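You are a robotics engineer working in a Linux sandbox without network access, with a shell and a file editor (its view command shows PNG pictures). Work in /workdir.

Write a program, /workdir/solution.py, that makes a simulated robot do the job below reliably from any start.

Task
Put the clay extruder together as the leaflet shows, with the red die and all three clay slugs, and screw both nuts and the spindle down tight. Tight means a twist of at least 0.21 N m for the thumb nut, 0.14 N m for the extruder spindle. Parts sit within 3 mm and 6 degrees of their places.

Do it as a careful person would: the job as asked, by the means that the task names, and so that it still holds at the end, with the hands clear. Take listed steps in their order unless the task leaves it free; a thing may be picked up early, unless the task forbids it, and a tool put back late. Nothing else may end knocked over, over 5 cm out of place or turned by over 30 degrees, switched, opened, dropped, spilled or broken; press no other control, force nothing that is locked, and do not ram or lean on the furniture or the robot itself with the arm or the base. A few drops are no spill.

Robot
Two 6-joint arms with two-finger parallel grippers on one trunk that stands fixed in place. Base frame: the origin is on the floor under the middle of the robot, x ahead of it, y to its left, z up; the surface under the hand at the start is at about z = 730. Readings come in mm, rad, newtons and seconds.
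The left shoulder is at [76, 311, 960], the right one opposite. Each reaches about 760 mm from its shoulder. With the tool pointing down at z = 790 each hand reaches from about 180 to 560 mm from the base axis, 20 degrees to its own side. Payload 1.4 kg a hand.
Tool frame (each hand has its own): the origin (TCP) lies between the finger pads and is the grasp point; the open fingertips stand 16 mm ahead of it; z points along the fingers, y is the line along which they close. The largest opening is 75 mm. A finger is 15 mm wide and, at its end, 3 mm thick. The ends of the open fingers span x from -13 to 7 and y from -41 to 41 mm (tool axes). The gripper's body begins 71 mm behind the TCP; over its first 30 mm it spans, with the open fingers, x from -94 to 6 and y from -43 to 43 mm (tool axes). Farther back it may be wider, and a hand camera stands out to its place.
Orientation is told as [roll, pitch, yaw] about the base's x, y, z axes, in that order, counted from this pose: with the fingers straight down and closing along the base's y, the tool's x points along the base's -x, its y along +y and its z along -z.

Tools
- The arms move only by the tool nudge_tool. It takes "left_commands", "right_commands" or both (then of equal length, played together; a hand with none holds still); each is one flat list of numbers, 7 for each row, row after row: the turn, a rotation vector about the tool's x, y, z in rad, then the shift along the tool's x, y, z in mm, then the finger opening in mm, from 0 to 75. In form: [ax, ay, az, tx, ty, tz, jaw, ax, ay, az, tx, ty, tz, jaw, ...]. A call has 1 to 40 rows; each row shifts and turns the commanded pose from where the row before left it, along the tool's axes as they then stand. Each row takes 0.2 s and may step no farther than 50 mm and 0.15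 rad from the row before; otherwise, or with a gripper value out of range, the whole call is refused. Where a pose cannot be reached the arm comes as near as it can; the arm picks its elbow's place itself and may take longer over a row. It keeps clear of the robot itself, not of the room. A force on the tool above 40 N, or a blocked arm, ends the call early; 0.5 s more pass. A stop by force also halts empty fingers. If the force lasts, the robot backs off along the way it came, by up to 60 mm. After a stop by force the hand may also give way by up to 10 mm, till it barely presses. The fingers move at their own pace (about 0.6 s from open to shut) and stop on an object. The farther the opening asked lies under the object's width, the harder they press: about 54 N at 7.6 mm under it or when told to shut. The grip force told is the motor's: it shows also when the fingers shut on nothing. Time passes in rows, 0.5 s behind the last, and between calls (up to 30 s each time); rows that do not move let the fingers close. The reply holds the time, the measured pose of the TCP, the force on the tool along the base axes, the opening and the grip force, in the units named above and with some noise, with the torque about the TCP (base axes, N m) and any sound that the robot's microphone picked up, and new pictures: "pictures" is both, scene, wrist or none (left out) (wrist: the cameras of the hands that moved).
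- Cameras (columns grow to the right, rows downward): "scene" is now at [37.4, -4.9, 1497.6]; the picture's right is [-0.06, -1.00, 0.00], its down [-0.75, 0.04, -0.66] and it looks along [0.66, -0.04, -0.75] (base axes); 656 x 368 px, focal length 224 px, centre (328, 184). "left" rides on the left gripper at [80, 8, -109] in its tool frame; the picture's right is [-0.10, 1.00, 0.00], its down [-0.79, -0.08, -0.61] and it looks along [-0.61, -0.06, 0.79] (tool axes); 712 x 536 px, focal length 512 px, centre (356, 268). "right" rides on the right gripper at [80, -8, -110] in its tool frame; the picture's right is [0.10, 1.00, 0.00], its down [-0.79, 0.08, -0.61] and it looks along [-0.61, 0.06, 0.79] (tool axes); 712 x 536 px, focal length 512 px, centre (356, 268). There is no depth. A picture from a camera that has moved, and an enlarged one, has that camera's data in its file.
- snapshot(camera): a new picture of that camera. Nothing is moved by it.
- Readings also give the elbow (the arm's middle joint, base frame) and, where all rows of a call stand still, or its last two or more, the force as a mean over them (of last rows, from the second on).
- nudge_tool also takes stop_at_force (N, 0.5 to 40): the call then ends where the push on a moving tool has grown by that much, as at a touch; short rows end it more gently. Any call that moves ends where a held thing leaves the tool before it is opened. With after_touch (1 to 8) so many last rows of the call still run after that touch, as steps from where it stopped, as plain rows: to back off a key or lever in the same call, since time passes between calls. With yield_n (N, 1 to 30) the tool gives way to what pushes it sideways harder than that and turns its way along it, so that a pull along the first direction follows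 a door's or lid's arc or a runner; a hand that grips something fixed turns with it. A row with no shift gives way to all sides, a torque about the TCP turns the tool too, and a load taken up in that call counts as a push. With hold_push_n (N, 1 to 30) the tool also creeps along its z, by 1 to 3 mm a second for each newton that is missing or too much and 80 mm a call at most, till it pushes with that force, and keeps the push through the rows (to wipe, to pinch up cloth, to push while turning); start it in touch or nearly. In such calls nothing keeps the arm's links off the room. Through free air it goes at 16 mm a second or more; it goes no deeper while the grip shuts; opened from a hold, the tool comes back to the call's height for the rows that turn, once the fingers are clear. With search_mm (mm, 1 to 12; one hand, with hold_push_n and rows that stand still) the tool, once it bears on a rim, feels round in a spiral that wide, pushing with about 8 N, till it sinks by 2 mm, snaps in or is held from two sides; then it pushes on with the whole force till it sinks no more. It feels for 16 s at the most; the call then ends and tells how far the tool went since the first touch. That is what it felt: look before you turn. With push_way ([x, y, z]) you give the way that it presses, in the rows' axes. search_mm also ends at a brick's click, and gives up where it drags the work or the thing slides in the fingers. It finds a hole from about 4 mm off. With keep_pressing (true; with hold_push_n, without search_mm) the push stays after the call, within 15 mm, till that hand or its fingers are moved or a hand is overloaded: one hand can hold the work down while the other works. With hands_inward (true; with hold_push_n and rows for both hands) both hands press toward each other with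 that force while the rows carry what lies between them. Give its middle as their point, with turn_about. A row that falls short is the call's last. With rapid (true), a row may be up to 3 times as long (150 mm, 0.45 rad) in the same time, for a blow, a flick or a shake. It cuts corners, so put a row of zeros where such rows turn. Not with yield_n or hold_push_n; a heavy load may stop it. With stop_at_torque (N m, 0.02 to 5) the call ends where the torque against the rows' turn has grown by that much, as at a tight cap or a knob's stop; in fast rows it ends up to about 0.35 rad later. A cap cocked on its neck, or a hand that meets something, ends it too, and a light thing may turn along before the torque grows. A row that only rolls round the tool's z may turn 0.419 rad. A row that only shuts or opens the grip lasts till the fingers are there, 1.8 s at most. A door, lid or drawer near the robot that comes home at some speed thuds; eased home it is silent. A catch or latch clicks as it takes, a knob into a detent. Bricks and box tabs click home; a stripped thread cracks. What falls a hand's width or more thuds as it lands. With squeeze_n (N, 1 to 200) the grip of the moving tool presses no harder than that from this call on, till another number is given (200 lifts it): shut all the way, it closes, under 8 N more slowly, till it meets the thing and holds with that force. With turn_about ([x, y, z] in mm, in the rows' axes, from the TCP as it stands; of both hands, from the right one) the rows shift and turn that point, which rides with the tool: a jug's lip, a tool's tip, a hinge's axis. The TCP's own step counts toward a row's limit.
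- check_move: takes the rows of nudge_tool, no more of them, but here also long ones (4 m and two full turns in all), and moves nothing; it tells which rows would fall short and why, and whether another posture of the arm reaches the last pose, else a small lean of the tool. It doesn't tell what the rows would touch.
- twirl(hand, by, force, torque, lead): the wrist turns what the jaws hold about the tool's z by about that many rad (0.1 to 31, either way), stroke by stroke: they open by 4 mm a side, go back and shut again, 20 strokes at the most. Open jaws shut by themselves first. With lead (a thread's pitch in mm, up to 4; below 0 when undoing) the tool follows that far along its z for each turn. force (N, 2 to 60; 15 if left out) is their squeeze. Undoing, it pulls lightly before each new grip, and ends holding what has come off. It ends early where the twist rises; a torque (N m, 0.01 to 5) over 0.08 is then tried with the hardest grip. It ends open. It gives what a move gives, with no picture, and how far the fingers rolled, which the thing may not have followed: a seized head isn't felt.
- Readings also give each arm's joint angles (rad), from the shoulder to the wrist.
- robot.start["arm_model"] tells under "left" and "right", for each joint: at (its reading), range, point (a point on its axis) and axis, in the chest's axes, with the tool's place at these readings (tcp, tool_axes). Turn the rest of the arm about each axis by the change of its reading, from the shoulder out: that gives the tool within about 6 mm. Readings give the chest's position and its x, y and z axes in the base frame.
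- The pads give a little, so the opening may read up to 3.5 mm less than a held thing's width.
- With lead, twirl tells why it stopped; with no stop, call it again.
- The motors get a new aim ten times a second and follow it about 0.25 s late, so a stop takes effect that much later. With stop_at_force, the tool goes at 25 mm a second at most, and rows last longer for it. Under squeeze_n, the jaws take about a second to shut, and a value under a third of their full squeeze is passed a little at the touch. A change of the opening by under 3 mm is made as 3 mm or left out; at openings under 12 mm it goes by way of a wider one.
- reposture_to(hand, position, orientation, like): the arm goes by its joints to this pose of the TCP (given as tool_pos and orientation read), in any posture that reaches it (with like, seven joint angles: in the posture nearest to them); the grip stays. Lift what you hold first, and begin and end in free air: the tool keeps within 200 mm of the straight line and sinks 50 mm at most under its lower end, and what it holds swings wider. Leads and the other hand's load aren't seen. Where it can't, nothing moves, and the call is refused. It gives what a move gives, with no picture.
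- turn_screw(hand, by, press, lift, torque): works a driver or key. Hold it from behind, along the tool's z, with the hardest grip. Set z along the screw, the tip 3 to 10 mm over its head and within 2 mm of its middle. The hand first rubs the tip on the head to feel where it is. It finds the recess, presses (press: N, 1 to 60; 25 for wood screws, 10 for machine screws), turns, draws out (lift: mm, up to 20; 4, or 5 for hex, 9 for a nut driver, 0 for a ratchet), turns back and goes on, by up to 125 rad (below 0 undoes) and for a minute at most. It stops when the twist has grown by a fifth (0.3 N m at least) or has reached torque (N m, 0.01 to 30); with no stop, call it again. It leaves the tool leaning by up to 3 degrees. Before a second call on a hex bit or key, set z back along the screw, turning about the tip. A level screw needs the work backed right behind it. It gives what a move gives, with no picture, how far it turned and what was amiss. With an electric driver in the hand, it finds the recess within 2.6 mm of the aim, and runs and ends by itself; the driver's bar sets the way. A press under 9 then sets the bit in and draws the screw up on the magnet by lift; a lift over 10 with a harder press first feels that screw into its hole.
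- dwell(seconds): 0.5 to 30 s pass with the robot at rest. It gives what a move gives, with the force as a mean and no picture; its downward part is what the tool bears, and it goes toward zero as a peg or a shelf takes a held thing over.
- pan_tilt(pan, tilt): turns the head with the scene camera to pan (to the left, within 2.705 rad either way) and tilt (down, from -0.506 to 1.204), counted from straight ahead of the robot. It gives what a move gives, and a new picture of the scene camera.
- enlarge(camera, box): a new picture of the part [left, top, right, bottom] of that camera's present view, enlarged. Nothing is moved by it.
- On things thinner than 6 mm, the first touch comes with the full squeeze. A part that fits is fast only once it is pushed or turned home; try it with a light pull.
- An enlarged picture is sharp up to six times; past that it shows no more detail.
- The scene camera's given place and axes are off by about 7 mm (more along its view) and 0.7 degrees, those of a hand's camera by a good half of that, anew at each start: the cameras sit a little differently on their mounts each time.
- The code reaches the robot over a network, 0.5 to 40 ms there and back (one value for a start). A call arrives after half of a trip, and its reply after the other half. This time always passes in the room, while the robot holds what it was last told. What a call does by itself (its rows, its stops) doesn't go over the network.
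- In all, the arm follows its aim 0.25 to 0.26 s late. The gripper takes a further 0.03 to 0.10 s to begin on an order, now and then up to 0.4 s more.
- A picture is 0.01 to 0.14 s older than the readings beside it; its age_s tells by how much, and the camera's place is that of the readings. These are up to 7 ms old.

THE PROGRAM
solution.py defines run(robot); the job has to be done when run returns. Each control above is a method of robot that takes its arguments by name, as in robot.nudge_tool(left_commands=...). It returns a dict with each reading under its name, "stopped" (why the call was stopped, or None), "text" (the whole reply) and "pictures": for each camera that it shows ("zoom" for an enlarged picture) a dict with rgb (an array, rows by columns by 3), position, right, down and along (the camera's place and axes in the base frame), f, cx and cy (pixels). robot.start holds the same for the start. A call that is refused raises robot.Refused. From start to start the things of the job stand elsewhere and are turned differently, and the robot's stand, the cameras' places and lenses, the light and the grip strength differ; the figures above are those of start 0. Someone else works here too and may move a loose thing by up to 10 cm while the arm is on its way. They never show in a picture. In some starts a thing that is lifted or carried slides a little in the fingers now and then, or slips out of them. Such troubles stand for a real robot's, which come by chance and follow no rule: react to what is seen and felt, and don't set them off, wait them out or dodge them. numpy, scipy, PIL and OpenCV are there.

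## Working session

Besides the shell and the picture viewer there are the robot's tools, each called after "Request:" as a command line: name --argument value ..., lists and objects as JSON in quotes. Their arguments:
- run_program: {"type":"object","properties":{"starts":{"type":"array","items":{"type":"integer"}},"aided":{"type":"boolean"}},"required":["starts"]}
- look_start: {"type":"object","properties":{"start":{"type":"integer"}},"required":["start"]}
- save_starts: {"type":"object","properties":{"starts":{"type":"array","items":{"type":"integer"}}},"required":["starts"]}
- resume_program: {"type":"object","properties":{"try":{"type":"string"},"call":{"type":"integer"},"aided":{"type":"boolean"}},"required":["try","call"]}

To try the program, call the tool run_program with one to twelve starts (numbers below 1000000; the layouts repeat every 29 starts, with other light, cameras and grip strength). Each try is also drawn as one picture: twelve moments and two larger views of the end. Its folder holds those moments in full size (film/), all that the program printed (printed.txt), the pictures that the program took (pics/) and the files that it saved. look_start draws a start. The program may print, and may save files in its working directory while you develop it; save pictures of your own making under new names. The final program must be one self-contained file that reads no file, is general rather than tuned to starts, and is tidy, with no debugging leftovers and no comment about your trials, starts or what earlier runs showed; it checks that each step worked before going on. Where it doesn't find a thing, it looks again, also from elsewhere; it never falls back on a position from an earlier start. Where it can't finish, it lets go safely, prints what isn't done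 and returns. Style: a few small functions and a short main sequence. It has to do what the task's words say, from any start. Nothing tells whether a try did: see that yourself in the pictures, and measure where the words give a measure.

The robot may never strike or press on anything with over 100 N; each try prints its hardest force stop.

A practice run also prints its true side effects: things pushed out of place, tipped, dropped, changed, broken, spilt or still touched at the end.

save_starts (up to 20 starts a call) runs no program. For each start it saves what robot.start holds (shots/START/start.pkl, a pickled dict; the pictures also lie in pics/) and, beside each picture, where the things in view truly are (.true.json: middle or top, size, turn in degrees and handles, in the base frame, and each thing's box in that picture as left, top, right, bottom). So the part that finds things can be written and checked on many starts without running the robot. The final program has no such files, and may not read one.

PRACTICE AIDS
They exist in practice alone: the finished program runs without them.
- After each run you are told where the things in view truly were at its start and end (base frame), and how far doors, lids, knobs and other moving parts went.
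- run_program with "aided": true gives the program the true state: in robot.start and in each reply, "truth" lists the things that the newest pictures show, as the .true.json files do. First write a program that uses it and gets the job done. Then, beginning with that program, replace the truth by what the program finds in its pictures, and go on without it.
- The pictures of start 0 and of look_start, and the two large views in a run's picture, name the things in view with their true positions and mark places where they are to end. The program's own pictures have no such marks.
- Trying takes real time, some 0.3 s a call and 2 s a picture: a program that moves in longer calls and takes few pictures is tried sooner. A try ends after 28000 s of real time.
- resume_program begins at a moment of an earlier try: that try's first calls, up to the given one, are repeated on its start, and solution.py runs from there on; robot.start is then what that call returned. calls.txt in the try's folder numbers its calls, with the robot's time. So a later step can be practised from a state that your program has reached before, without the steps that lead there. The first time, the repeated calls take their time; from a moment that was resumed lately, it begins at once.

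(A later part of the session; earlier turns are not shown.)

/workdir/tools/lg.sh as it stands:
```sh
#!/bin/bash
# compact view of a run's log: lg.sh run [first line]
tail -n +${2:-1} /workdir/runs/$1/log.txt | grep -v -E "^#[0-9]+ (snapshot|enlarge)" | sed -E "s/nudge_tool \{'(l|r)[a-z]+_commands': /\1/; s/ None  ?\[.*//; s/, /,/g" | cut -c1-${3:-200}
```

```bash
cd /workdir; cat dev/offline.py dev/vw.py dev/armdata.py dev/armfit.py; for s in 1 14 13 15 18 11 9 7 24; do echo "== $s"; grep -n -E "TROUBLE|CHECKPOINT (red|barrel|first|second|third|piston|yoke|spindle)" runs/034_start$s/log.txt | cut -c1-110 | tr '\n' ';' | sed 's/CHECKPOINT//g'; echo; done
```

```text
import sys,json,pickle,time,builtins;sys.path[:0]=['/workdir/src','/workdir/dev','/workdir/tools']
builtins.log=print
import common
from common import *
builtins.versus=versus;builtins.true_of=true_of;builtins.checkpoint=lambda *a:None;builtins.show=show;builtins.true_off=true_off
from dv import draw,tile
class Still:
    start=None;truth=None
def records(run):
    f=open(f'/workdir/runs/{run}/views.pkl','rb')
    while True:
        try: yield pickle.load(f)
        except (EOFError,pickle.UnpicklingError): return
def opened(r):
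    w=world_of(Still(),r);w.robot.truth=r['truth']
    if 'picture' not in r: return w
    pic=dict(r['picture'],rgb=cv2.imdecode(r['picture']['rgb'],1));o=w.head if r['owner']=='head' else w.arms[r['owner']=='right']
    return w,View(pic,o,told_pose(pic) if o is w.head else o.q,w.robot_parts())
def at(run,n): return opened(next(r for r in records(run) if r['n']>=n))
def state(run,n): return opened(pickle.load(open(f'/workdir/runs/{run}/state_{n}.pkl','rb')))
def quiet(): builtins.log=lambda *a:None
"""vw.py run n n n ... : recorded views with the believed load/mounted things"""
import sys;sys.path.insert(0,'/workdir/dev')
from offline import *
ims=[];args=sys.argv[1:]
for spec in args:
    run,ns=spec.split(':');ns=[int(n) for n in ns.split(',')]
    for r in records(run):
        if r['n']>max(ns): break
        if r['n'] in ns:
            w,v=opened(r);held=[a.held for a in w.arms if a.load]
            im=draw(v,held+([] if held else standing(w.things)),1,w.things if held else (),gamma=.7)
            s=min(370/im.shape[0],500/im.shape[1]) if r['owner']!='head' else 1000/im.shape[1];im=cv2.resize(im,None,fx=s,fy=s,interpolation=cv2.INTER_AREA)
            cv2.putText(im,f"{r['n']} {r['by']}",(4,16),0,.55,(0,255,255),1);ims.append(im)
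tile(ims,3 if max(i.shape[1] for i in ims)<600 else 1)
import sys,glob;sys.path.insert(0,'/workdir/dev')
from offline import *
quiet()
for run in sys.argv[1:]:
    first=min(int(f.split('_')[-1][:-4]) for f in glob.glob(f'/workdir/runs/{run}/state_*'));w0=state(run,first);st0=true_of(w0,'stand',np.zeros(3));out=[];seen=[]
    for r in records(run):
        if r['owner']=='head' or r['by'] not in('calibrate','sight_load','second_view','sight_part','error_here','approach','look_at'): continue
        w=world_of(Still(),r);w.robot.truth=r['truth'];i=r['owner']=='right';a=w.arms[i]
        st=true_of(w,'stand',np.zeros(3))
        if st and (norm(np.subtract(st[0],st0[0]))>1.5 or abs(st[1]-st0[1])>1): continue
        if any(j==i and abs(a.q-q).max()<.06 for j,q in seen): continue
        seen.append((i,a.q));w,v=opened(r);a=w.arms[i]
        a.errors,a.mount=w0.arms[i].errors,w0.arms[i].mount;v.pose=a.camera_at(a.q);v.blockers=w.robot_parts()
        mv=w0.one('stand').pose@inv(w.one('stand').pose)
        if norm(gap(np.eye(4),mv)[3:])>1: mv=w0.one('stand').pose@turn(Z,np.pi)@inv(w.one('stand').pose)
        grp=[t.at(mv@t.pose) for t in mounted(w) if t.kind not in('nut','spindle')];others=w.all_but(*mounted(w))+[b.held for b in w.arms if b.load]+[t for t in mounted(w) if t.kind in('nut','spindle')]
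        piv=a.tool[:3,3]
        f=fit([v],grp,spread_of(4,1),others,pivot=piv)
        if f.score>.55: out.append(dict(arm=int(i),q=a.q,cam=inv(f.move)@v.pose,firm=f.firmness,piv=piv,by=r['by'],n=r['n'],score=f.score,load=a.load and a.load.kind,M=a.reading('wrist_torque'),F=a.reading('wrist_force')))
    pickle.dump((first,out),open(f'/tmp/arm_{run}.pkl','wb'));print(run,len(out),end='; ',flush=True)
import sys,glob;sys.path.insert(0,'/workdir/dev')
from offline import *
def torques(side,q,hand=(-35,0,-100),mh=1.0):
    """gravity torque on each joint (N m)"""
    def height(q):
        u,f,w,t=links(side,q)
        return 1.0*apply(u,np.array([[0,0,130.]]))[...,0,2]+.9*apply(f,np.array([[130,0,40.]]))[...,0,2]+.45*apply(w,np.array([[0,0,-50.]]))[...,0,2]+mh*apply(t,np.array([hand],float))[...,0,2]
    return -(height(q+1e-4*np.eye(6))-height(q))/1e-4*9.81e-3
D=[]
for f in sorted(glob.glob('/tmp/arm_0*.pkl')):
    run=f[9:-4];first,S=pickle.load(open(f,'rb'));w=state(run,first);rows=[]
    for s in S:
        a=w.arms[s['arm']];P=pose(s['piv'])
        C=a.camera_at(s['q'],np.zeros(18)+a.errors)
        r=gap(P,s['cam']@inv(C)@P)
        J=gap(P,a.camera_at(s['q'],a.errors+1e-3*np.eye(18))@inv(C)@P).T*1e3
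        r=r+J@a.errors
        Js=-gap(P,motion(1e-3*np.diag([1,1,1,DEG,DEG,DEG]),w.one('stand').middle)@P).T*1e3*[3,3,1,.3,.3,1]
        firm=s['firm']@inv(np.eye(6)+PLAY**2@s['firm'])+1e-6*np.eye(6)
        rows.append(dict(s,r=r,J=J,Js=Js,W=np.linalg.cholesky((firm+firm.T)/2).T,side=a.side,Jq=J[:,6:12]/Arm.ERRORS[6:12]*DEG))
    D.append((run,rows))
def fitall(feat,prior,mean=None,train=None,verbose=False):
    """feat(s): 6 x k joint features (degrees per unit)"""
    res=[];coefs=[]
    for run,rows in D:
        k=len(prior);A=[];b=[]
        for s in rows:
            F=s['Jq']@feat(s) if k else np.zeros((6,0));M=np.zeros((6,2*(18+k)+6));o=s['arm']*(18+k)
            M[:,o:o+18]=s['J'];M[:,o+18:o+18+k]=F*prior;M[:,-6:]=s['Js'];A.append(M);b.append(s['r']-(F@mean if mean is not None else 0))
        A,b,W=np.array(A),np.array(b),np.array([s['W'] for s in rows]);use=np.array([train is None or s['by'] in train for s in rows]);t=use*1.
        for _ in range(4):
            a=(W@A*t[:,None,None]).reshape(-1,A.shape[2]);y=((W@b[...,None])[...,0]*t[:,None]).ravel()
            x=np.linalg.solve(a.T@a+np.eye(a.shape[1]),a.T@y);e=b-A@x;c=norm((W@e[...,None])[...,0]);t=use*(1+c**2/20)**-.5
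        for s,ei,ci,u in zip(rows,e,c,use):
            s['e']=ei
            if train is None or not u: res.append((norm(ei[:3]),ci))
        coefs+=[x[o+18:o+18+k]*prior+(mean if mean is not None else 0) for o in(0,18+k)]
    res=np.array(res);print('pos',np.percentile(res[:,0],[50,90,99]).round(2),'chi',np.percentile(res[:,1],[50,90,99]).round(2),end=' ')
    if k: print('\n   mean',np.mean(coefs,0).round(2),'\n   sd  ',np.std(coefs,0).round(2))
    else: print()
    return np.array(coefs)
if __name__=='__main__':
    for run,rows in D:
        for s in rows: s['tau']=torques(s['side'],s['q'])
    T=np.array([s['tau'] for _,rows in D for s in rows]);print(T.mean(0),T.std(0))
    print('base',end=' ');fitall(None,[]);print('base cal only',end=' ');fitall(None,[],train=['calibrate'])
    print('tau',end=' ');fitall(lambda s:np.diag(s['tau']-T.mean(0))[:,1:],np.array([.3,.5,1,1,2]))
    print('sign',end=' ');fitall(lambda s:np.diag(np.tanh(s['tau']/.05))[:,3:],np.ones(3))
    print('scale',end=' ');fitall(lambda s:np.diag(s['q']-[0,.6,1.2,.6,1.57,0]),np.ones(6))
== 1
125: red die 48 64;241: barrel 96 75;242:TROUBLE there is no free way for the arm;246:TROUBLE there is no free way for the arm;250:TROUBLE there is no free way for the arm;396: first slug 170 104;572: second slug 243 128;872:TROUBLE the slug doesn't go into its place;1047:TROUBLE the slug isn't in the fingers as it should be;1054:TROUBLE the slug can't be put there with this grip;1219: third slug 528 235;1328: piston 577 247;1429: yoke 625 263;1530: first nut 676 274;1847: second nut 856 295;1963:TROUBLE the nut isn't on its thread;1981:TROUBLE the nut isn't on its thread;1999:TROUBLE the nut isn't on its thread;2017:TROUBLE the nut isn't on its thread;2035:TROUBLE the nut isn't on its thread;2053:TROUBLE the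 nut isn't on its thread;
== 14
123: red die 48 67;231: barrel 94 81;336: first slug 146 95;446: second slug 196 110;496:TROUBLE the left arm was stopped: stopped in row 6 (left hand): the held thing left the tool; the commande;499:TROUBLE the slug slipped out of the fingers;552:TROUBLE the slug slipped out of the fingers;657: third slug 297 141;761:TROUBLE the left arm was stopped: stopped in row 4 (left hand): the force on the tool passed its limit at ;765:TROUBLE the slug can't be put there with this grip;768:TROUBLE the slug can't be put there with this grip;770:TROUBLE the slug can't be put there with this grip;772:TROUBLE the slug can't be put there with this grip;774:TROUBLE the slug can't be put there with this grip;
== 13
163: red die 60 119;291: barrel 104 163;418: first slug 160 195;574: second slug 228 213;781:TROUBLE the slug doesn't go into its place;788:TROUBLE the slug can't be put there with this grip;790:TROUBLE the slug can't be put there with this grip;792:TROUBLE the slug can't be put there with this grip;794:TROUBLE the slug can't be put there with this grip;796:TROUBLE the slug can't be put there with this grip;
== 15
133: red die 48 85;245: barrel 96 97;359: first slug 145 110;483: second slug 201 128;592: third slug 251 140;720: piston 310 156;818: yoke 361 171;969:TROUBLE the yoke isn't in the fingers as it should be;1083: first nut 490 220;1335: second nut 631 245;1569:TROUBLE the nut doesn't go into its place;1582:TROUBLE the right arm was stopped: out of reach;1586:TROUBLE the right arm was stopped: out of reach;1590:TROUBLE the right arm was stopped: out of reach;1594:TROUBLE the right arm was stopped: out of reach;1598:TROUBLE the right arm was stopped: out of reach;
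== 18
133: red die 48 71;239: barrel 93 84;357: first slug 144 99;470: second slug 195 118;628: third slug 266 142;737: piston 318 158;763:TROUBLE no hand can take the piston;844:TROUBLE the fingers didn't close on the piston;878:TROUBLE no hand can take the piston;911:TROUBLE no hand can take the piston;944:TROUBLE no hand can take the piston;971:TROUBLE the piston isn't to be found;
== 11
119: red die 48 59;245: barrel 95 79;358: first slug 143 93;469: second slug 192 106;580: third slug 243 119;687: piston 292 131;791: yoke 345 143;890: first nut 393 156;1176: second nut 543 232;1296:TROUBLE the nut isn't on its thread;1299:TROUBLE the left arm was stopped: out of reach;1320:TROUBLE the nut isn't on its thread;1323:TROUBLE the left arm was stopped: out of reach;1326:TROUBLE the left arm was stopped: out of reach;1329:TROUBLE the left arm was stopped: out of reach;1331:TROUBLE the left arm was stopped: out of reach;
== 9
146: red die 52 91;254: barrel 96 102;371: first slug 147 117;478: second slug 194 131;587: third slug 244 144;695: piston 293 155;795: yoke 341 169;963: first nut 424 195;1275: second nut 599 224;1539:TROUBLE the nut isn't on its thread;1543:TROUBLE no hand can turn the nut;1546:TROUBLE no hand can turn the nut;1549:TROUBLE no hand can turn the nut;1552:TROUBLE no hand can turn the nut;1555:TROUBLE no hand can turn the nut;
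== 7
136: red die 48 84;254: barrel 96 96;366: first slug 144 109;484: second slug 195 124;594: third slug 245 138;704: piston 296 151;705:TROUBLE there is no free way for the arm;757:TROUBLE the fingers didn't close on the piston;790:TROUBLE the piston isn't where it was;855:TROUBLE the fingers didn't close on the piston;968: yoke 425 211;1071: first nut 475 226;1356: second nut 635 260;1604: spindle 774 281;1792:TROUBLE the spindle doesn't go into its place;
== 24
135: red die 48 84;253: barrel 97 94;305:TROUBLE the barrel slipped out of the fingers;411: first slug 173 116;565: second slug 239 137;685: third slug 291 151;791: piston 339 163;892: yoke 387 178;1145: first nut 509 219;1336:TROUBLE the left arm was stopped: out of reach;1544: second nut 737 243;1891: spindle 937 267;
```

```bash
cd /workdir; tools/lg.sh 034_start14 446 260 | grep -v -E "^  (follow|seed)" | head -60; echo ...; tools/lg.sh 034_start14 657 300 | grep -v -E "^  (follow|seed)" | head -70
```

```text
CHECKPOINT second slug 196 110
#197 l19} t=283.0 [280.4,428.7,997.4] F[1.0,0.1,-0.2] M[-0.02,0.02,0.02] o=74.8 g=0.1
#198 r20} t=287.6 [273.3,-428.8,999.8] F[-0.9,-0.5,0.1] M[-0.02,-0.01,-0.01] o=43.1 g=0.1
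FETCH slug [470.4  55.2 753. ] tilt 0 TRUE d[-2.6  2.2  0. ] tilt 0 left 0.98 55.0 pitch 55 roll 0 False
#206 l1} t=292.8 [280.2,428.4,997.6] F[-1.8,-0.5,-0.7] M[-0.02,0.03,0.01] o=51.8 g=0.0
#207 l20} t=297.3 [427.6,74.7,806.8] F[0.2,-0.5,1.9] M[0.03,0.06,0.0] o=51.8 g=0.0
  close slug 0.57,0.96,0 0.57,0.95,0 0.57,0.95,0 0.24,0.65,11 0.21,0.55,10 0.11,0.53,67 0.14,0.54,57 0.12,0.53,63 0.15,0.50,33
  seen slug [467.8  57.5 752.8] tilt 0 TRUE d[-5.2  4.5 -0.2] tilt 0 shift [-2.67  2.29 -0.29] [3.46 0.45] moved []
#216 l4} t=301.5 [453.5,57.8,784.6] F[-0.9,-0.2,1.0] M[0.01,0.06,0.02] o=51.8 g=0.0
#217 l4} t=302.8 [462.6,51.4,777.2] F[-1.6,0.7,-0.1] M[0.05,0.0,0.01] o=51.8 g=0.1
  miss [ 0.39  0.59 -0.32]
#218 l1,'squeeze_n': 6} t=305.1 [463.2,51.5,777.8] F[0.0,-0.2,0.5] M[0.0,-0.01,0.03] o=37.0 g=6.9
#219 l6} t=306.8 [463.1,50.4,806.6] F[-0.5,-0.3,0.6] M[-0.02,0.0,0.01] o=26.9 g=0.0 stopped in row 6 (left hand): the held thing left the tool; the commanded pose is now the measured one stopped in row 6 (left hand): the held thing left the tool; the commanded
TROUBLE the left arm was stopped: stopped in row 6 (left hand): the held thing left the tool; the commanded pose is now the measured one
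#220 l1} t=307.5 [463.0,50.2,806.6] F[0.5,0.3,0.3] M[-0.03,-0.02,0.0] o=17.9 g=0.2
#221 l11} t=311.4 [380.7,130.8,808.9] F[0.2,0.1,-0.4] M[0.02,0.0,0.03] o=0.0 g=0.0
TROUBLE the slug slipped out of the fingers
#222 l1} t=312.1 [380.7,130.8,808.8] F[0.1,0.2,-0.8] M[0.04,0.02,0.01] o=5.9 g=0.0
#223 r1} t=312.8 [273.5,-429.1,1000.0] F[-0.3,0.1,0.0] M[0.02,-0.01,-0.02] o=49.3 g=0.1
#224 l18} t=316.9 [279.4,426.7,997.6] F[-0.7,-0.5,-1.2] M[0.02,-0.02,0.04] o=5.9 g=0.0
FETCH slug [469.3  56.6 753. ] tilt 0 TRUE d[-2.7  2.6  0. ] tilt 0 left 0.98 55.0 pitch 55 roll 0 False
#232 l1} t=322.2 [279.4,427.0,997.8] F[-0.2,-0.6,0.2] M[0.02,-0.02,-0.03] o=51.8 g=0.1
#233 l20} t=326.7 [420.8,73.9,807.8] F[0.3,0.7,0.0] M[0.03,0.05,-0.01] o=51.8 g=0.1
  close slug 0.64,0.94,0 0.65,0.95,0 0.64,0.94,0 0.33,0.71,19 0.08,0.49,68 0.64,0.94,0 0.10,0.51,60 0.09,0.48,54 0.12,0.51,98
  seen slug [466.9  58.7 753.1] tilt 0 TRUE d[-5.1  4.7  0.1] tilt 0 shift [-2.41  2.1   0.12] [3.16 0.42] moved []
#242 l4} t=330.9 [451.3,56.4,783.8] F[-1.0,0.6,0.9] M[0.0,0.0,-0.02] o=51.8 g=0.0
#243 l4} t=332.2 [464.8,51.2,778.3] F[-0.3,0.6,1.4] M[-0.03,-0.05,0.0] o=51.8 g=0.1
#244 l1} t=332.9 [461.4,54.1,776.5] F[0.7,-0.8,-1.2] M[-0.03,0.01,0.0] o=51.8 g=0.1
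#245 l1} t=333.6 [462.2,53.0,777.1] F[0.5,0.2,0.0] M[0.01,-0.02,-0.03] o=51.8 g=0.1
  miss [-0.25 -0.1   0.05]
#246 l1,'squeeze_n': 6} t=335.3 [462.2,53.2,777.0] F[-1.5,-0.6,0.0] M[-0.01,-0.02,0.03] o=37.0 g=7.2
#247 l6} t=338.4 [461.7,53.2,807.2] F[-0.1,0.1,-0.2] M[-0.01,-0.02,-0.06] o=9.5 g=0.1 stopped in row 6 (left hand): the held thing left the tool; the commanded pose is now the measured one stopped in row 6 (left hand): the held thing left the tool; the command
TROUBLE the slug slipped out of the fingers
#248 l1} t=339.3 [461.7,53.3,807.1] F[-0.1,0.1,-0.5] M[-0.02,0.01,0.01] o=15.4 g=0.1
#249 r1} t=340.0 [273.5,-429.1,1000.1] F[-0.3,0.1,0.3] M[0.03,-0.04,0.0] o=55.2 g=0.1
#250 l20} t=344.5 [275.6,431.5,996.3] F[-1.0,0.4,-0.2] M[-0.01,0.0,-0.03] o=15.4 g=0.1
FETCH slug [470.1  62.5 753. ] tilt 0 TRUE d[-2.9  2.5  0. ] tilt 0 left 0.98 55.0 pitch 55 roll 0 False
#258 l1} t=349.8 [275.6,431.6,996.3] F[-0.2,-0.3,0.3] M[0.0,0.01,0.01] o=51.5 g=0.0
#259 l20} t=354.3 [426.3,76.5,807.8] F[0.3,0.2,1.5] M[0.0,0.0,0.0] o=51.5 g=0.1
  close slug 0.66,0.96,0 0.65,0.96,0 0.64,0.95,0 0.32,0.70,19 0.15,0.56,70 0.25,0.58,10 0.16,0.56,55 0.11,0.51,99 0.14,0.56,63
  seen slug [468.   64.8 753. ] tilt 0 TRUE d[-5.   4.8 -0. ] tilt 0 shift [-2.09  2.26 -0.05] [3.02 0.43] moved []
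#268 l4} t=358.8 [454.2,64.4,785.7] F[-0.5,1.0,1.6] M[0.02,0.0,-0.01] o=51.5 g=0.0
#269 l4} t=360.1 [464.2,60.1,777.6] F[-0.4,0.7,0.2] M[-0.01,-0.02,0.02] o=51.5 g=0.2
#270 l1} t=360.8 [463.2,59.2,776.7] F[-0.1,-0.3,1.6] M[-0.02,0.01,-0.03] o=51.5 g=0.1
  miss [0.21 0.19 0.33]
#271 l1,'squeeze_n': 6} t=362.5 [463.5,59.4,776.6] F[-0.5,-0.6,-0.5] M[-0.03,0.0,0.03] o=37.0 g=7.5
#272 l6} t=364.2 [461.6,60.5,803.4] F[0.9,-0.8,-1.5] M[-0.02,-0.02,-0.01] o=37.0 g=7.1
  load 0.98 [-0.26  0.05 -0.43  0.11 -0.31 -0.16]
  held slug [465.8  65.8 780. ] tilt 0 TRUE d[-5.2  3.8  1. ] tilt 0
CHECKPOINT taken 273 133
#274 l24} t=370.5 [388.7,-74.7,947.7] F[-0.6,1.0,-0.6] M[0.02,0.02,-0.02] o=37.0 g=7.4
  load 0.96 [ 0.03  0.    0.23  0.03  0.6  -0.04]
#283 l5} t=373.5 [409.9,-88.7,926.3] F[-0.3,-1.0,0.2] M[0.04,0.05,-0.06] o=37.0 g=6.8
  load 0.98 [-0.17 -0.01  0.24  0.   -0.15  0.02]
  anchor left 0.73 [-0.39  1.54 -0.08 -0.19 -0.02 -0.87] [0.06 0.06 0.28]
#285 r1} t=374.8 [273.6,-429.1,1000.2] F[0.4,-0.4,-0.1] M[-0.05,0.0,-0.02] o=75.0 g=0.0
  watch 118 72 1.58 54 [-123.31 -248.14  107.6 ]
#286 r14} t=379.1 [376.1,-218.5,972.0] F[1.0,0.8,0.0] M[-0.01,-0.01,-0.03] o=75.0 g=0.1
  anchor right 0.76 [-0.49 -1.76  0.89  0.11 -0.34  0.04] [0.05 0.09 0.84]
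  load2 0.78 [ 0.1   0.   -0.16 -0.01  0.06  0.01] OFF [ 2.23 14.61  0.37] TRUE [ 1. -1. 14.] yaw -108.0 tilt 0 stand ([420.0,-85.0,834.0],-90.0,0)
...
CHECKPOINT third slug 297 141
#298 l28} t=396.2 [273.0,430.6,996.2] F[-1.0,-0.5,-0.5] M[0.0,-0.03,0.01] o=42.8 g=0.1
#299 r14} t=399.5 [272.5,-426.5,999.6] F[-0.1,1.0,-0.7] M[-0.03,0.01,0.04] o=75.0 g=0.0
FETCH slug [540.1  28.3 747.7] tilt 26 TRUE d[-2.9  2.3 -0.3] tilt 27 left 0.96 55.0 pitch 70 roll 0 False
#307 l1} t=403.0 [273.1,430.8,996.3] F[0.0,-0.8,0.0] M[-0.01,-0.02,0.01] o=51.8 g=0.1
#308 l20} t=407.5 [512.4,56.9,809.6] F[-0.7,0.9,1.9] M[0.01,-0.01,0.03] o=51.8 g=0.0
  close slug 0.61,0.96,27 0.61,0.96,27 0.47,0.82,20 0.38,0.75,26 0.61,0.97,27 0.16,0.52,53 0.47,0.82,20 0.61,0.96,27 0.08,0.50,92 0.48,0.84,20
  seen slug [539.1  30.8 748.4] tilt 27 TRUE d[-3.9  4.8  0.4] tilt 27 shift [-1.02  2.49  0.73] [2.86 1.19] moved []
#317 l4} t=411.8 [535.9,33.6,779.1] F[-1.6,0.9,0.3] M[-0.01,-0.04,0.01] o=51.8 g=0.1
#318 l3} t=412.9 [540.7,27.8,768.5] F[1.2,0.0,1.5] M[-0.01,0.03,0.0] o=51.8 g=0.0
#319 l1} t=413.6 [540.4,26.1,769.2] F[0.0,1.4,-0.5] M[-0.03,0.02,-0.01] o=51.8 g=0.1
#320 l1} t=414.3 [540.6,28.4,769.4] F[1.9,-1.5,-0.4] M[0.0,-0.02,-0.01] o=51.8 g=0.1
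#321 l1} t=415.0 [541.2,26.8,770.9] F[-0.6,1.0,-0.1] M[-0.01,-0.03,0.02] o=51.8 g=0.0
  miss [-0.67  0.48 -0.48]
#322 l1,'squeeze_n': 6} t=416.7 [540.9,26.8,770.8] F[0.5,-0.5,0.1] M[0.01,0.03,0.05] o=37.2 g=7.5
#323 l6} t=418.4 [540.2,26.6,799.3] F[0.7,-0.2,-1.1] M[-0.01,-0.03,0.0] o=37.0 g=6.9
  load 0.99 [ 0.15  0.05  0.36 -0.06 -0.78  0.12]
  held slug [538.3  29.9 776.5] tilt 26 TRUE d[-3.7  3.9  1.5] tilt 27
CHECKPOINT taken 324 147
#325 l10} t=421.2 [418.5,2.5,956.4] F[0.2,-0.1,-0.8] M[0.03,0.0,0.02] o=37.0 g=7.2
  load 0.99 [ 0.02  0.01  0.   -0.01  0.08 -0.  ]
#334 l12} t=425.6 [414.3,-83.4,925.9] F[-1.1,0.7,-0.5] M[0.02,0.03,0.03] o=36.7 g=5.0
  load 0.48 [-10.66  -0.57 -19.7   -1.76  21.34   1.19]
  anchor left 0.96 [ 0.35  0.98 -1.03 -0.18 -0.15  0.8 ] [0.06 0.12 0.32]
  watch 159 81 1.18 34 [-180.32 -182.99  199.72]
#336 r11} t=429.8 [342.5,-178.8,1038.1] F[0.1,-0.2,-0.2] M[-0.01,-0.02,-0.01] o=75.0 g=0.0
  anchor right 0.75 [ 1.43  0.43  0.35 -0.04  0.14 -0.01] [0.04 0.07 0.38]
  load2 0.54 [-1.67  0.29  1.05  0.02  0.83  0.1 ] OFF [18.91 35.55 22.65] TRUE [-2. 15. 36.] yaw -33.0 tilt 118 stand ([420.0,-85.0,834.0],-90.0,0)
#338 l20} t=434.7 [415.5,-93.8,922.5] F[-1.3,17.0,8.0] M[0.75,0.05,0.0] o=36.7 g=4.1
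  load 0.9 [-0.34  0.38 -0.99  0.27 -1.42 -0.01]
  anchor left 0.94 [-2.07 -1.36 -4.18 -0.06  0.02  0.71] [0.11 0.14 0.35]
  watch 299 9 1.32 29 [-229.03  -43.35  237.74]
#340 r6} t=437.8 [299.2,-104.6,1043.3] F[-0.8,-0.7,0.0] M[0.03,-0.04,0.0] o=75.0 g=0.0
  anchor right 0.71 [ 0.82 -1.2   0.22  0.16 -0.1  -0.06] [0.05 0.09 0.24]
  load2 0.53 [-0.44  0.1   0.35  0.   -0.17 -0.02] OFF [ 8.35 29.19  4.7 ] TRUE [ 6.  6. 32.] yaw -3.0 tilt 93 stand ([420.0,-85.0,834.0],-90.0,0)
#342 l5} t=439.7 [415.0,-99.8,920.2] F[-0.2,25.4,17.0] M[1.44,0.28,-0.18] o=36.7 g=4.3
  load 0.97 [-0.3   0.04  0.03  0.03 -0.83 -0.02]
  anchor left 0.94 [-4.17 -5.97 -3.93  0.2   0.35  0.38] [0.1  0.15 0.38]
  watch 267 0 1.4 39 [-227.82  -38.22  241.45]
  anchor right 0.71 [ 0.69 -4.29  1.26  1.15 -0.15 -0.11] [0.05 0.09 0.24]
  load2 0.56 [ 0.26  0.11 -0.2   0.   -0.17 -0.01] OFF [ 9.13 26.    3.82] TRUE [ 7.  5. 29.] yaw -6.0 tilt 95 stand ([420.0,-88.0,835.0],-90.0,1)
#345 l4} t=443.2 [418.7,-101.6,922.1] F[-2.2,15.4,3.8] M[0.3,-0.07,-0.04] o=36.7 g=4.0 stopped in row 4 (left hand): the force on the tool passed its limit at 40 N (the readings are from after the stop); the commanded pose is now the measured one stops so far: 1,the hardest at 40 N | stopped in row 
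TROUBLE the left arm was stopped: stopped in row 4 (left hand): the force on the tool passed its limit at 40 N (the readings are from after the stop); the commanded pose is now the measured one
#346 l1} t=443.9 [418.8,-101.6,922.2] F[-1.4,13.7,3.5] M[0.25,-0.05,-0.04] o=36.7 g=5.0 None stops so far: 1,the hardest at 40 N [3.5s]
#347 l10} t=446.5 [417.3,-79.1,945.3] F[1.5,-0.2,-1.3] M[-0.02,-0.01,0.03] o=36.7 g=4.3 None stops so far: 1,the hardest at 40 N [9.7s]
#348 r14} t=449.8 [272.8,-425.4,998.8] F[0.1,0.5,1.1] M[-0.01,0.03,0.0] o=75.0 g=0.2 None stops so far: 1,the hardest at 40 N [7.1s]
TROUBLE the slug can't be put there with this grip
#349 l1} t=450.7 [417.3,-79.1,945.2] F[0.4,0.1,-0.2] M[-0.03,-0.03,0.01] o=36.7 g=4.2 None stops so far: 1,the hardest at 40 N [1.6s]
#350 l10} t=453.2 [416.9,-76.3,986.2] F[0.3,-0.3,-1.3] M[-0.04,-0.02,-0.02] o=36.7 g=4.7 None stops so far: 1,the hardest at 40 N [5.0s]
TROUBLE the slug can't be put there with this grip
#351 l1} t=454.0 [417.0,-76.2,986.1] F[0.1,0.3,-1.4] M[0.0,-0.03,0.02] o=36.7 g=4.9 None stops so far: 1,the hardest at 40 N [1.7s]
TROUBLE the slug can't be put there with this grip
#352 l1} t=454.9 [417.0,-76.2,986.2] F[0.4,-0.3,-0.7] M[-0.01,-0.01,0.02] o=36.7 g=4.3 None stops so far: 1,the hardest at 40 N [1.8s]
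TROUBLE the slug can't be put there with this grip
#353 l1} t=455.8 [417.0,-76.2,986.2] F[-0.4,-0.1,-0.5] M[-0.01,-0.01,0.02] o=36.7 g=4.4 None stops so far: 1,the hardest at 40 N [1.7s]
TROUBLE the slug can't be put there with this grip
#354 l26} t=461.7 [274.3,428.4,999.9] F[0.6,0.1,-0.7] M[0.01,0.02,-0.01] o=36.7 g=4.0 None stops so far: 1,the hardest at 40 N [11.8s]
```

```bash
cd /workdir; tools/lg.sh 034_start1 225 200 | grep -v -E "^  (follow|seed)" | head -24; echo ...; tools/lg.sh 034_start1 572 200 | grep -E "FETCH|load|TROUBLE|lower|part|seen|held" | head -70
```

```text
  load 0.99 [ 0.14 -0.03 -0.15 -0.04 -0.77 -0.04]
  anchor left 0.89 [0.77 1.78 1.53 0.02 0.19 0.33] [0.03 0.07 0.14]
  watch 3 0 1.6 2 [-167.56 -343.72    1.26]
  anchor right 0.79 [-2.39 -1.43 -0.19 -0.32  0.04  0.08] [0.04 0.04 0.28]
  load2 0.98 [-0.16 -0.03  0.13 -0.04  0.46 -0.06] OFF [0.57 1.22 0.2 ] TRUE [ 0. -0.  1.] yaw 74.0 tilt 0 stand ([566.0,74.0,834.0],-35.0,0)
#93 l1} t=160.1 [564.5,75.1,818.4] F[0.9,-0.2,-1.5] M[-0.01,-0.03,-0.03] o=50.9 g=0.0
#94 l6} t=161.8 [551.2,61.7,842.2] F[-1.3,1.2,-1.5] M[0.02,0.02,0.0] o=50.9 g=0.0
  anchor left 0.88 [-0.63 -0.89  1.83  0.04  0.16 -0.04] [0.03 0.05 0.14]
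  watch 2 0 1.58 81 [-166.31 -341.82    4.09]
  anchor right 0.8 [-2.8  -1.39 -0.07 -0.34  0.1   0.12] [0.04 0.04 0.26]
  part 0.83 OFF [0.67 0.12 0.31] TRUE [0. 1. 0.] yaw 74.0 tilt 0 stand ([566.0,74.0,834.0],-35.0,0)
CHECKPOINT mounted 96 75
CHECKPOINT barrel 96 75
TROUBLE there is no free way for the arm
#97 l1} t=167.1 [551.9,61.8,843.0] F[0.5,0.1,-0.5] M[-0.01,0.03,-0.01] o=56.9 g=0.0
#98 l10} t=169.6 [552.3,62.2,883.2] F[3.4,-3.1,-1.2] M[-0.04,0.0,0.0] o=56.9 g=0.1
#99 r1} t=170.4 [457.5,-146.9,816.9] F[0.4,0.0,1.6] M[-0.05,-0.01,0.0] o=75.0 g=0.0
TROUBLE there is no free way for the arm
#100 l1} t=174.0 [552.2,61.3,884.2] F[-0.8,2.3,0.8] M[-0.02,-0.02,0.02] o=62.9 g=0.0
#101 l10} t=176.9 [549.9,63.7,920.5] F[0.5,-0.1,-1.2] M[0.06,0.03,-0.01] o=62.9 g=0.0
#102 r1} t=177.7 [457.2,-146.9,816.8] F[-0.8,-0.2,-0.3] M[-0.05,-0.01,-0.01] o=75.0 g=0.0
TROUBLE there is no free way for the arm
#103 l1} t=181.4 [550.8,63.2,921.6] F[1.1,-0.1,-0.3] M[0.01,-0.01,-0.01] o=68.9 g=0.1
#104 l10} t=184.2 [542.4,71.2,957.5] F[-1.4,1.8,-0.8] M[-0.01,0.0,0.0] o=68.9 g=0.0
...
FETCH slug [458.2 193.1 753. ] tilt 0 TRUE d[ 3.2 -3.9  0. ] tilt 0 left 0.98 55.0 pitch 40 roll 0 False
  seen slug [459.  193.2 752.5] tilt 0 TRUE d[ 4.  -3.8 -0.5] tilt 0 shift [ 0.71  0.17 -0.55] [0.94 0.14] moved []
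  load 0.95 [-0.11 -0.03 -0.41 -0.02  0.16  0.05]
  held slug [459.4 193.8 780.6] tilt 0 TRUE d[ 4.4 -3.2  0.6] tilt 0
  load 0.96 [ 0.01 -0.06  0.21 -0.01 -0.1   0.02]
  load 0.82 [-0.93  0.02 -0.04  0.29 11.4  -0.33]
  load2 0.9 [-0.1   0.12  0.67 -0.02  6.45  0.14] OFF [ 2.82 30.06 15.14] TRUE [1. 1. 1.] yaw -129.0 tilt 47 stand ([566.0,74.0,834.0],-35.0,0)
  load 0.72 [-0.96  0.21 -1.24  0.14  1.18 -0.16]
  load2 0.5 [-0.    0.13 -0.65 -0.02 -0.92  0.04] OFF [ 9.68 28.93  9.02] TRUE [0. 2. 1.] yaw -129.0 tilt 46 stand ([566.0,74.0,834.0],-35.0,0)
  load 0.67 [ 1.05  0.04 -0.91  0.13 -0.88 -0.15]
  load2 0.55 [ 6.09 -0.33 -0.75 -0.14 -3.45  0.13] OFF [ 0.78 13.32  4.49] TRUE [-9.  8.  4.] yaw -129.0 tilt 42 stand ([566.0,74.0,834.0],-35.0,0)
  lower [ 2.46 -0.93 12.19 -0.24 -0.54 -0.02] [ 3.5 -2.2  6.1]
  lower [ 1.57 -0.82 11.7  -0.31 -0.7  -0.08] [ 3.  -1.5  6.6]
  lower [ 0.88 -1.24 12.06 -0.1  -0.23  0.04] [ 4.6 -2.4  7.4]
  lower [ 1.01  0.09 10.29 -0.3  -0.51 -0.05] [ 0.7 -1.   6.2]
  lower [ 2.67 -1.92  7.71 -0.4  -0.97 -0.09] [ 3.  -1.   8.1]
  lower [ 2.67 -1.92  7.71 -0.4  -0.97 -0.09] [ 3.  -1.   8.1]
  lower [ 2.67 -1.92  7.71 -0.4  -0.97 -0.09] [ 3.  -1.   8.1]
  load 0.56 [ 3.79  0.01  0.41  0.09  1.57 -0.11]
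  load2 0.55 [ 1.06 -0.13 -2.54 -0.1  -3.8   0.1 ] OFF [ 4.44 11.76  0.28] TRUE [-6.  5.  3.] yaw -128.0 tilt 46 stand ([566.0,74.0,834.0],-35.0,0)
  load 0.54 [ 0.13  0.05 -0.19 -0.09 -0.01  0.13]
  load2 0.47 [ 0.34 -0.02 -1.07  0.05 -1.23 -0.06] OFF [ 0.52 13.58  3.93] TRUE [-10.   6.   3.] yaw -127.0 tilt 45 stand ([566.0,74.0,834.0],-35.0,0)
  load 0.59 [ 0.25  0.01 -1.12  0.14 -0.71 -0.2 ]
  load2 0.45 [ 1.33 -0.02  0.59 -0.08  1.2   0.11] OFF [ 6.09 11.33  3.22] TRUE [-13.   8.   4.] yaw -128.0 tilt 42 stand ([566.0,74.0,834.0],-35.0,0)
  load 0.63 [ 0.31 -0.09 -0.05  0.09  1.9  -0.16]
  load2 0.52 [ 0.05  0.04 -0.08  0.   -0.11 -0.02] OFF [ 4.44 14.01  1.82] TRUE [-13.   8.   4.] yaw -128.0 tilt 42 stand ([566.0,74.0,834.0],-35.0,0)
  lower [-0.11  1.   12.01 -0.04  0.05  0.23] [ 1.7 -1.   5. ]
  lower [ 1.75 -0.7  10.83 -0.1  -0.48 -0.16] [ 0.6 -0.1  5.5]
  lower [ 1.74 -0.7  10.94 -0.06 -0.56 -0.18] [ 1.1 -1.   4.9]
  lower [ 0.72 -0.9  11.35 -0.28 -0.84 -0.05] [ 2.  -1.4  5.6]
  lower [ 3.02 -0.79  8.87 -0.46 -1.07  0.14] [ 2.  -1.5  5.6]
  lower [ 3.02 -0.79  8.87 -0.46 -1.07  0.14] [ 2.  -1.5  5.6]
  lower [ 3.02 -0.79  8.87 -0.46 -1.07  0.14] [ 2.  -1.5  5.6]
  load 0.63 [ 0.78  0.25 -1.73  0.1   1.06 -0.02]
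  load2 0.58 [-0.9   0.04 -1.1  -0.06 -3.09  0.06] OFF [ 2.02 12.08  2.74] TRUE [-9.  5.  3.] yaw -127.0 tilt 46 stand ([566.0,74.0,834.0],-35.0,0)
  load 0.63 [ 0.22  0.11  0.1  -0.07  1.37  0.17]
  load2 0.52 [-0.29 -0.21  0.37 -0.06  0.08  0.07] OFF [ 3.32 12.43  3.33] TRUE [-11.   6.   4.] yaw -127.0 tilt 44 stand ([566.0,74.0,834.0],-35.0,0)
  load 0.64 [ 0.99 -0.27  1.    0.04  1.14 -0.2 ]
  load2 0.57 [-1.06  0.    0.07 -0.    0.72  0.02] OFF [ 4.98 15.53  2.54] TRUE [-13.   7.   4.] yaw -127.0 tilt 43 stand ([566.0,74.0,834.0],-35.0,0)
  load 0.71 [ 0.02 -0.17  0.58 -0.04  0.14  0.  ]
  load2 0.51 [-3.46  0.66 -2.25 -0.14 -3.91  0.2 ] OFF [ 1.6  13.16  3.99] TRUE [-11.   7.   4.] yaw -127.0 tilt 44 stand ([566.0,74.0,834.0],-35.0,0)
  lower [ 1.4  -1.03 12.21 -0.06 -0.52 -0.  ] [ 1.5 -0.3  4.1]
  lower [ 2.2  -0.52 11.73 -0.15 -0.73 -0.01] [ 2.3 -1.4  4.6]
  lower [ 2.02  0.19 11.82 -0.22 -0.63 -0.09] [ 2.3 -1.2  3.3]
  lower [ 0.81 -1.22 12.1  -0.19 -0.4   0.05] [ 3.  -1.6  2.9]
  lower [ 3.75 -0.98  8.98 -0.85 -1.67  0.  ] [ 3.7 -1.3  7.3]
  lower [ 3.75 -0.98  8.98 -0.85 -1.67  0.  ] [ 3.7 -1.3  7.3]
  lower [ 3.75 -0.98  8.98 -0.85 -1.67  0.  ] [ 3.7 -1.3  7.3]
  load 0.64 [-0.59 -0.08 -0.22  0.09 -1.53 -0.15]
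  load2 0.49 [-4.53 -1.    1.9  -0.14  0.54  0.18] OFF [13.06 11.12  2.06] TRUE [-7.  3.  2.] yaw -126.0 tilt 48 stand ([566.0,74.0,834.0],-35.0,0)
  load 0.68 [ 0.16  0.09 -0.23 -0.01  0.03  0.04]
  load2 0.56 [-2.03  0.12 -1.56 -0.09 -4.54  0.11] OFF [ 2.44 12.18  2.08] TRUE [-9.  5.  3.] yaw -126.0 tilt 46 stand ([565.0,74.0,834.0],-35.0,0)
  load 0.6 [-0.35  0.18  0.29  0.15  0.29 -0.17]
  load2 0.46 [-2.75 -0.35  1.13  0.03 -3.03 -0.06] OFF [ 2.83 11.83  3.43] TRUE [-11.   6.   4.] yaw -126.0 tilt 46 stand ([565.0,74.0,834.0],-35.0,0)
  load 0.59 [ 0.21  0.15 -0.44 -0.03  2.35  0.13]
  load2 0.51 [-2.18 -0.23  0.75  0.03 -1.52 -0.04] OFF [ 5.92 14.32  4.16] TRUE [-13.   7.   4.] yaw -126.0 tilt 44 stand ([565.0,74.0,834.0],-35.0,0)
  lower [-0.87  0.36 11.81  0.12 -0.21  0.12] [-0.8 -0.4  2.8]
  lower [ 2.03  0.07 10.52 -0.05 -0.44 -0.15] [-0.2 -0.3  4.6]
  lower [ 1.4  -0.53 11.13 -0.19 -0.57 -0.07] [ 2.3 -0.7  4. ]
  lower [ 0.79 -1.44 11.13 -0.14 -0.59 -0.09] [ 3.4 -1.1  5.3]
  lower [ 3.57 -0.71  8.87 -0.55 -1.22  0.04] [ 1.8 -1.2  6.5]
  lower [ 3.57 -0.71  8.87 -0.55 -1.22  0.04] [ 1.8 -1.2  6.5]
  lower [ 3.57 -0.71  8.87 -0.55 -1.22  0.04] [ 1.8 -1.2  6.5]
  load 0.68 [-2.76 -0.39 -1.21  0.    2.71 -0.22]
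  load2 0.61 [-0.81 -0.22 -0.1  -0.25 -3.96  0.39] OFF [ 3.26 11.81  0.58] TRUE [-7.  5.  3.] yaw -126.0 tilt 47 stand ([565.0,74.0,834.0],-35.0,0)
  load 0.71 [ 1.04 -0.15  1.02 -0.05  0.48  0.02]
  load2 0.5 [-0.06 -0.04 -0.11 -0.06 -0.28  0.09] OFF [ 2.85 11.9   5.01] TRUE [-10.   6.   3.] yaw -126.0 tilt 46 stand ([565.0,74.0,834.0],-35.0,0)
  load 0.75 [-1.56 -0.33  0.83  0.05 -1.94 -0.22]
  load2 0.58 [-0.23 -0.04  0.14 -0.   -0.35  0.03] OFF [ 3.76 16.92  0.4 ] TRUE [-13.   8.   4.] yaw -126.0 tilt 43 stand ([565.0,74.0,834.0],-35.0,0)
  load 0.72 [ 2.32 -0.03  0.12  0.06 -3.21 -0.11]
```

```bash
cd /workdir; tools/lg.sh 034_start1 1925 200 | grep -v -E "^  (follow|seed)" | head -48
```

```text
#899 r3} t=1206.1 [601.5,42.4,955.1] F[1.8,1.5,-0.2] M[0.0,0.03,-0.02] o=28.9 g=25.6
  lower [ 0.22 -0.14  4.08 -0.29  0.28  0.09] [ 1.8  1.5 -0.2]
#900 r6} t=1207.8 [601.5,42.0,949.9] F[1.3,1.7,-0.7] M[-0.05,0.06,0.02] o=29.0 g=26.5
  lower [ 0.24 -0.6  -1.16  0.14 -0.41 -0.22] [ 1.3  1.7 -0.7]
  lower [ 0.24 -0.6  -1.16  0.14 -0.41 -0.22] [ 1.3  1.7 -0.7]
  lower [ 0.24 -0.6  -1.16  0.14 -0.41 -0.22] [ 1.3  1.7 -0.7]
#901 r1} t=1208.6 [601.6,41.8,950.1] F[1.4,0.0,-1.6] M[0.05,0.02,-0.02] o=29.0 g=26.0
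  load 0.89 [ 0.11  0.09 -0.14 -0.06 -0.24  0.11]
  anchor right 0.81 [-2.46  1.09  1.45  0.15 -0.43 -0.15] [0.05 0.09 0.32]
  watch 180 0 1.62 46 [-245.62  281.57  -58.2 ]
  anchor left 0.79 [-0.02  0.91 -2.    0.26 -0.19 -0.44] [0.09 0.15 0.63]
  load2 0.79 [ 0.58  0.25 -0.87 -0.02 -0.06  0.02] OFF [ 0.84 -0.15  0.45] TRUE [0.1 0.1 0. ] yaw 131.0 tilt 0 stand ([565.0,74.0,834.0],-35.0,0)
#904 r1} t=1211.7 [601.4,42.3,952.0] F[-0.1,-0.4,-0.2] M[-0.02,-0.01,0.02] o=35.0 g=0.1
#905 r5} t=1213.2 [579.5,27.5,964.0] F[3.3,1.1,-0.1] M[0.03,-0.04,-0.03] o=35.0 g=0.1
  anchor right 0.81 [-1.91 -0.1   2.08  0.12 -0.41  0.04] [0.05 0.09 0.33]
  watch 181 0 1.61 52 [-246.78  282.26  -56.9 ]
  anchor left 0.78 [ 0.2   1.48 -1.99  0.25 -0.21 -0.34] [0.09 0.15 0.62]
  part 0.8 OFF [ 0.84 -0.17  0.63] TRUE [0.1 0.1 0. ] yaw 131.0 tilt 0 stand ([565.0,74.0,834.0],-35.0,0)
CHECKPOINT mounted 907 308
ARC left 59.99999999999999 104 (np.int64(17),np.float64(55.0))
#908 r25} t=1220.7 [274.0,-422.9,996.1] F[0.6,-0.7,0.1] M[-0.01,0.04,0.0] o=35.0 g=0.1
#909 l1} t=1221.6 [449.2,222.3,905.5] F[-0.4,-0.8,-1.1] M[-0.02,0.01,0.03] o=41.9 g=0.2
#910 l15} t=1225.2 [572.9,79.2,963.5] F[-1.0,0.9,0.0] M[0.0,-0.03,-0.03] o=41.9 g=0.0
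  anchor left 0.89 [ 2.21  2.06  0.24 -0.08 -0.06  0.41] [0.07 0.14 0.76]
  knob 0.79 [-0.29 -0.45  0.16  0.01  0.06  0.  ] 181.6 TRUE [0.1 0.1 0. ] yaw 131.0 tilt 0 stand ([565.0,74.0,834.0],-35.0,0)
#912 l10} t=1228.1 [608.0,50.7,935.8] F[-3.0,0.1,-0.1] M[-0.01,0.02,-0.04] o=41.9 g=0.0
#913 l5} t=1229.8 [611.8,52.8,936.8] F[-3.5,0.6,-1.6] M[0.0,0.0,0.03] o=41.9 g=0.1
  anchor left 0.82 [ 0.26  4.23 -0.3  -0.14  0.02  0.34] [0.05 0.11 0.28]
  knob 0.72 [-0.32 -0.48  0.06 -1.53 -0.09  0.  ] 181.7 TRUE [ 0.1  0.1 -0.1] yaw 131.0 tilt 0 stand ([565.0,74.0,834.0],-35.0,0)
#915 l7} t=1232.1 [607.6,49.0,934.6] F[2.4,-0.8,0.3] M[-0.03,0.0,-0.01] o=41.9 g=0.1
  anchor left 0.88 [0.99 1.11 0.83 0.16 0.1  0.18] [0.52 0.74 1.45]
TROUBLE the nut isn't on its thread
#917 l1} t=1233.2 [607.5,48.9,934.3] F[-0.4,0.3,-0.1] M[-0.04,-0.01,0.02] o=47.9 g=0.1
#918 l10} t=1235.8 [590.2,57.5,968.0] F[0.5,-0.2,0.0] M[-0.02,-0.05,0.0] o=47.9 g=0.1
#919 r1} t=1236.7 [273.9,-423.0,996.7] F[-0.5,-0.6,-0.2] M[0.0,-0.01,0.01] o=41.0 g=0.0
ARC left 59.99999999999999 104 (np.int64(24),np.float64(55.0))
#920 l1} t=1237.7 [589.9,58.2,968.1] F[-2.4,0.6,0.0] M[-0.03,0.0,0.0] o=41.9 g=0.0
#921 l13} t=1240.9 [592.2,94.0,966.4] F[-1.0,0.0,-0.8] M[-0.03,0.01,-0.01] o=41.9 g=0.1
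  anchor left 0.93 [ 0.76  3.86  0.58 -0.09 -0.    0.22] [0.05 0.11 0.42]
  knob 0.81 [-0.4  -0.14 -0.02  0.35  0.11 -0.  ] 181.7 TRUE [ 0.1  0.1 -0.1] yaw 131.0 tilt 0 stand ([565.0,74.0,834.0],-35.0,0)
#923 l9} t=1243.5 [609.0,54.6,938.6] F[-2.6,0.5,-0.4] M[-0.01,0.01,0.01] o=41.9 g=0.2
#924 l2} t=1244.4 [611.5,53.8,939.8] F[0.6,-0.3,0.9] M[0.06,0.0,0.01] o=41.9 g=0.0
  anchor left 0.85 [ 0.81  4.07  0.43 -0.16 -0.03  0.19] [0.05 0.1  0.28]
  knob 0.77 [-0.37 -0.17 -0.09 -0.1   0.07  0.  ] 181.7 TRUE [ 0.1  0.1 -0.1] yaw 131.0 tilt 0 stand ([565.0,74.0,834.0],-35.0,0)
#926 l7} t=1246.7 [607.0,51.1,933.8] F[1.3,-0.4,-0.4] M[0.02,0.02,0.01] o=41.9 g=0.2
  anchor left 0.9 [1.08 1.02 0.63 0.22 0.18 0.15] [0.38 0.71 1.08]
TROUBLE the nut isn't on its thread
#928 l1} t=1247.9 [606.6,51.1,933.4] F[1.4,-0.3,-0.7] M[0.01,0.0,-0.02] o=47.9 g=0.1
```

```bash
cd /workdir; export OMP_NUM_THREADS=1; python dev/vw.py 034_start1:914,916,927 034_start1:95,96 034_start14:335
```

```text
(no output)
```

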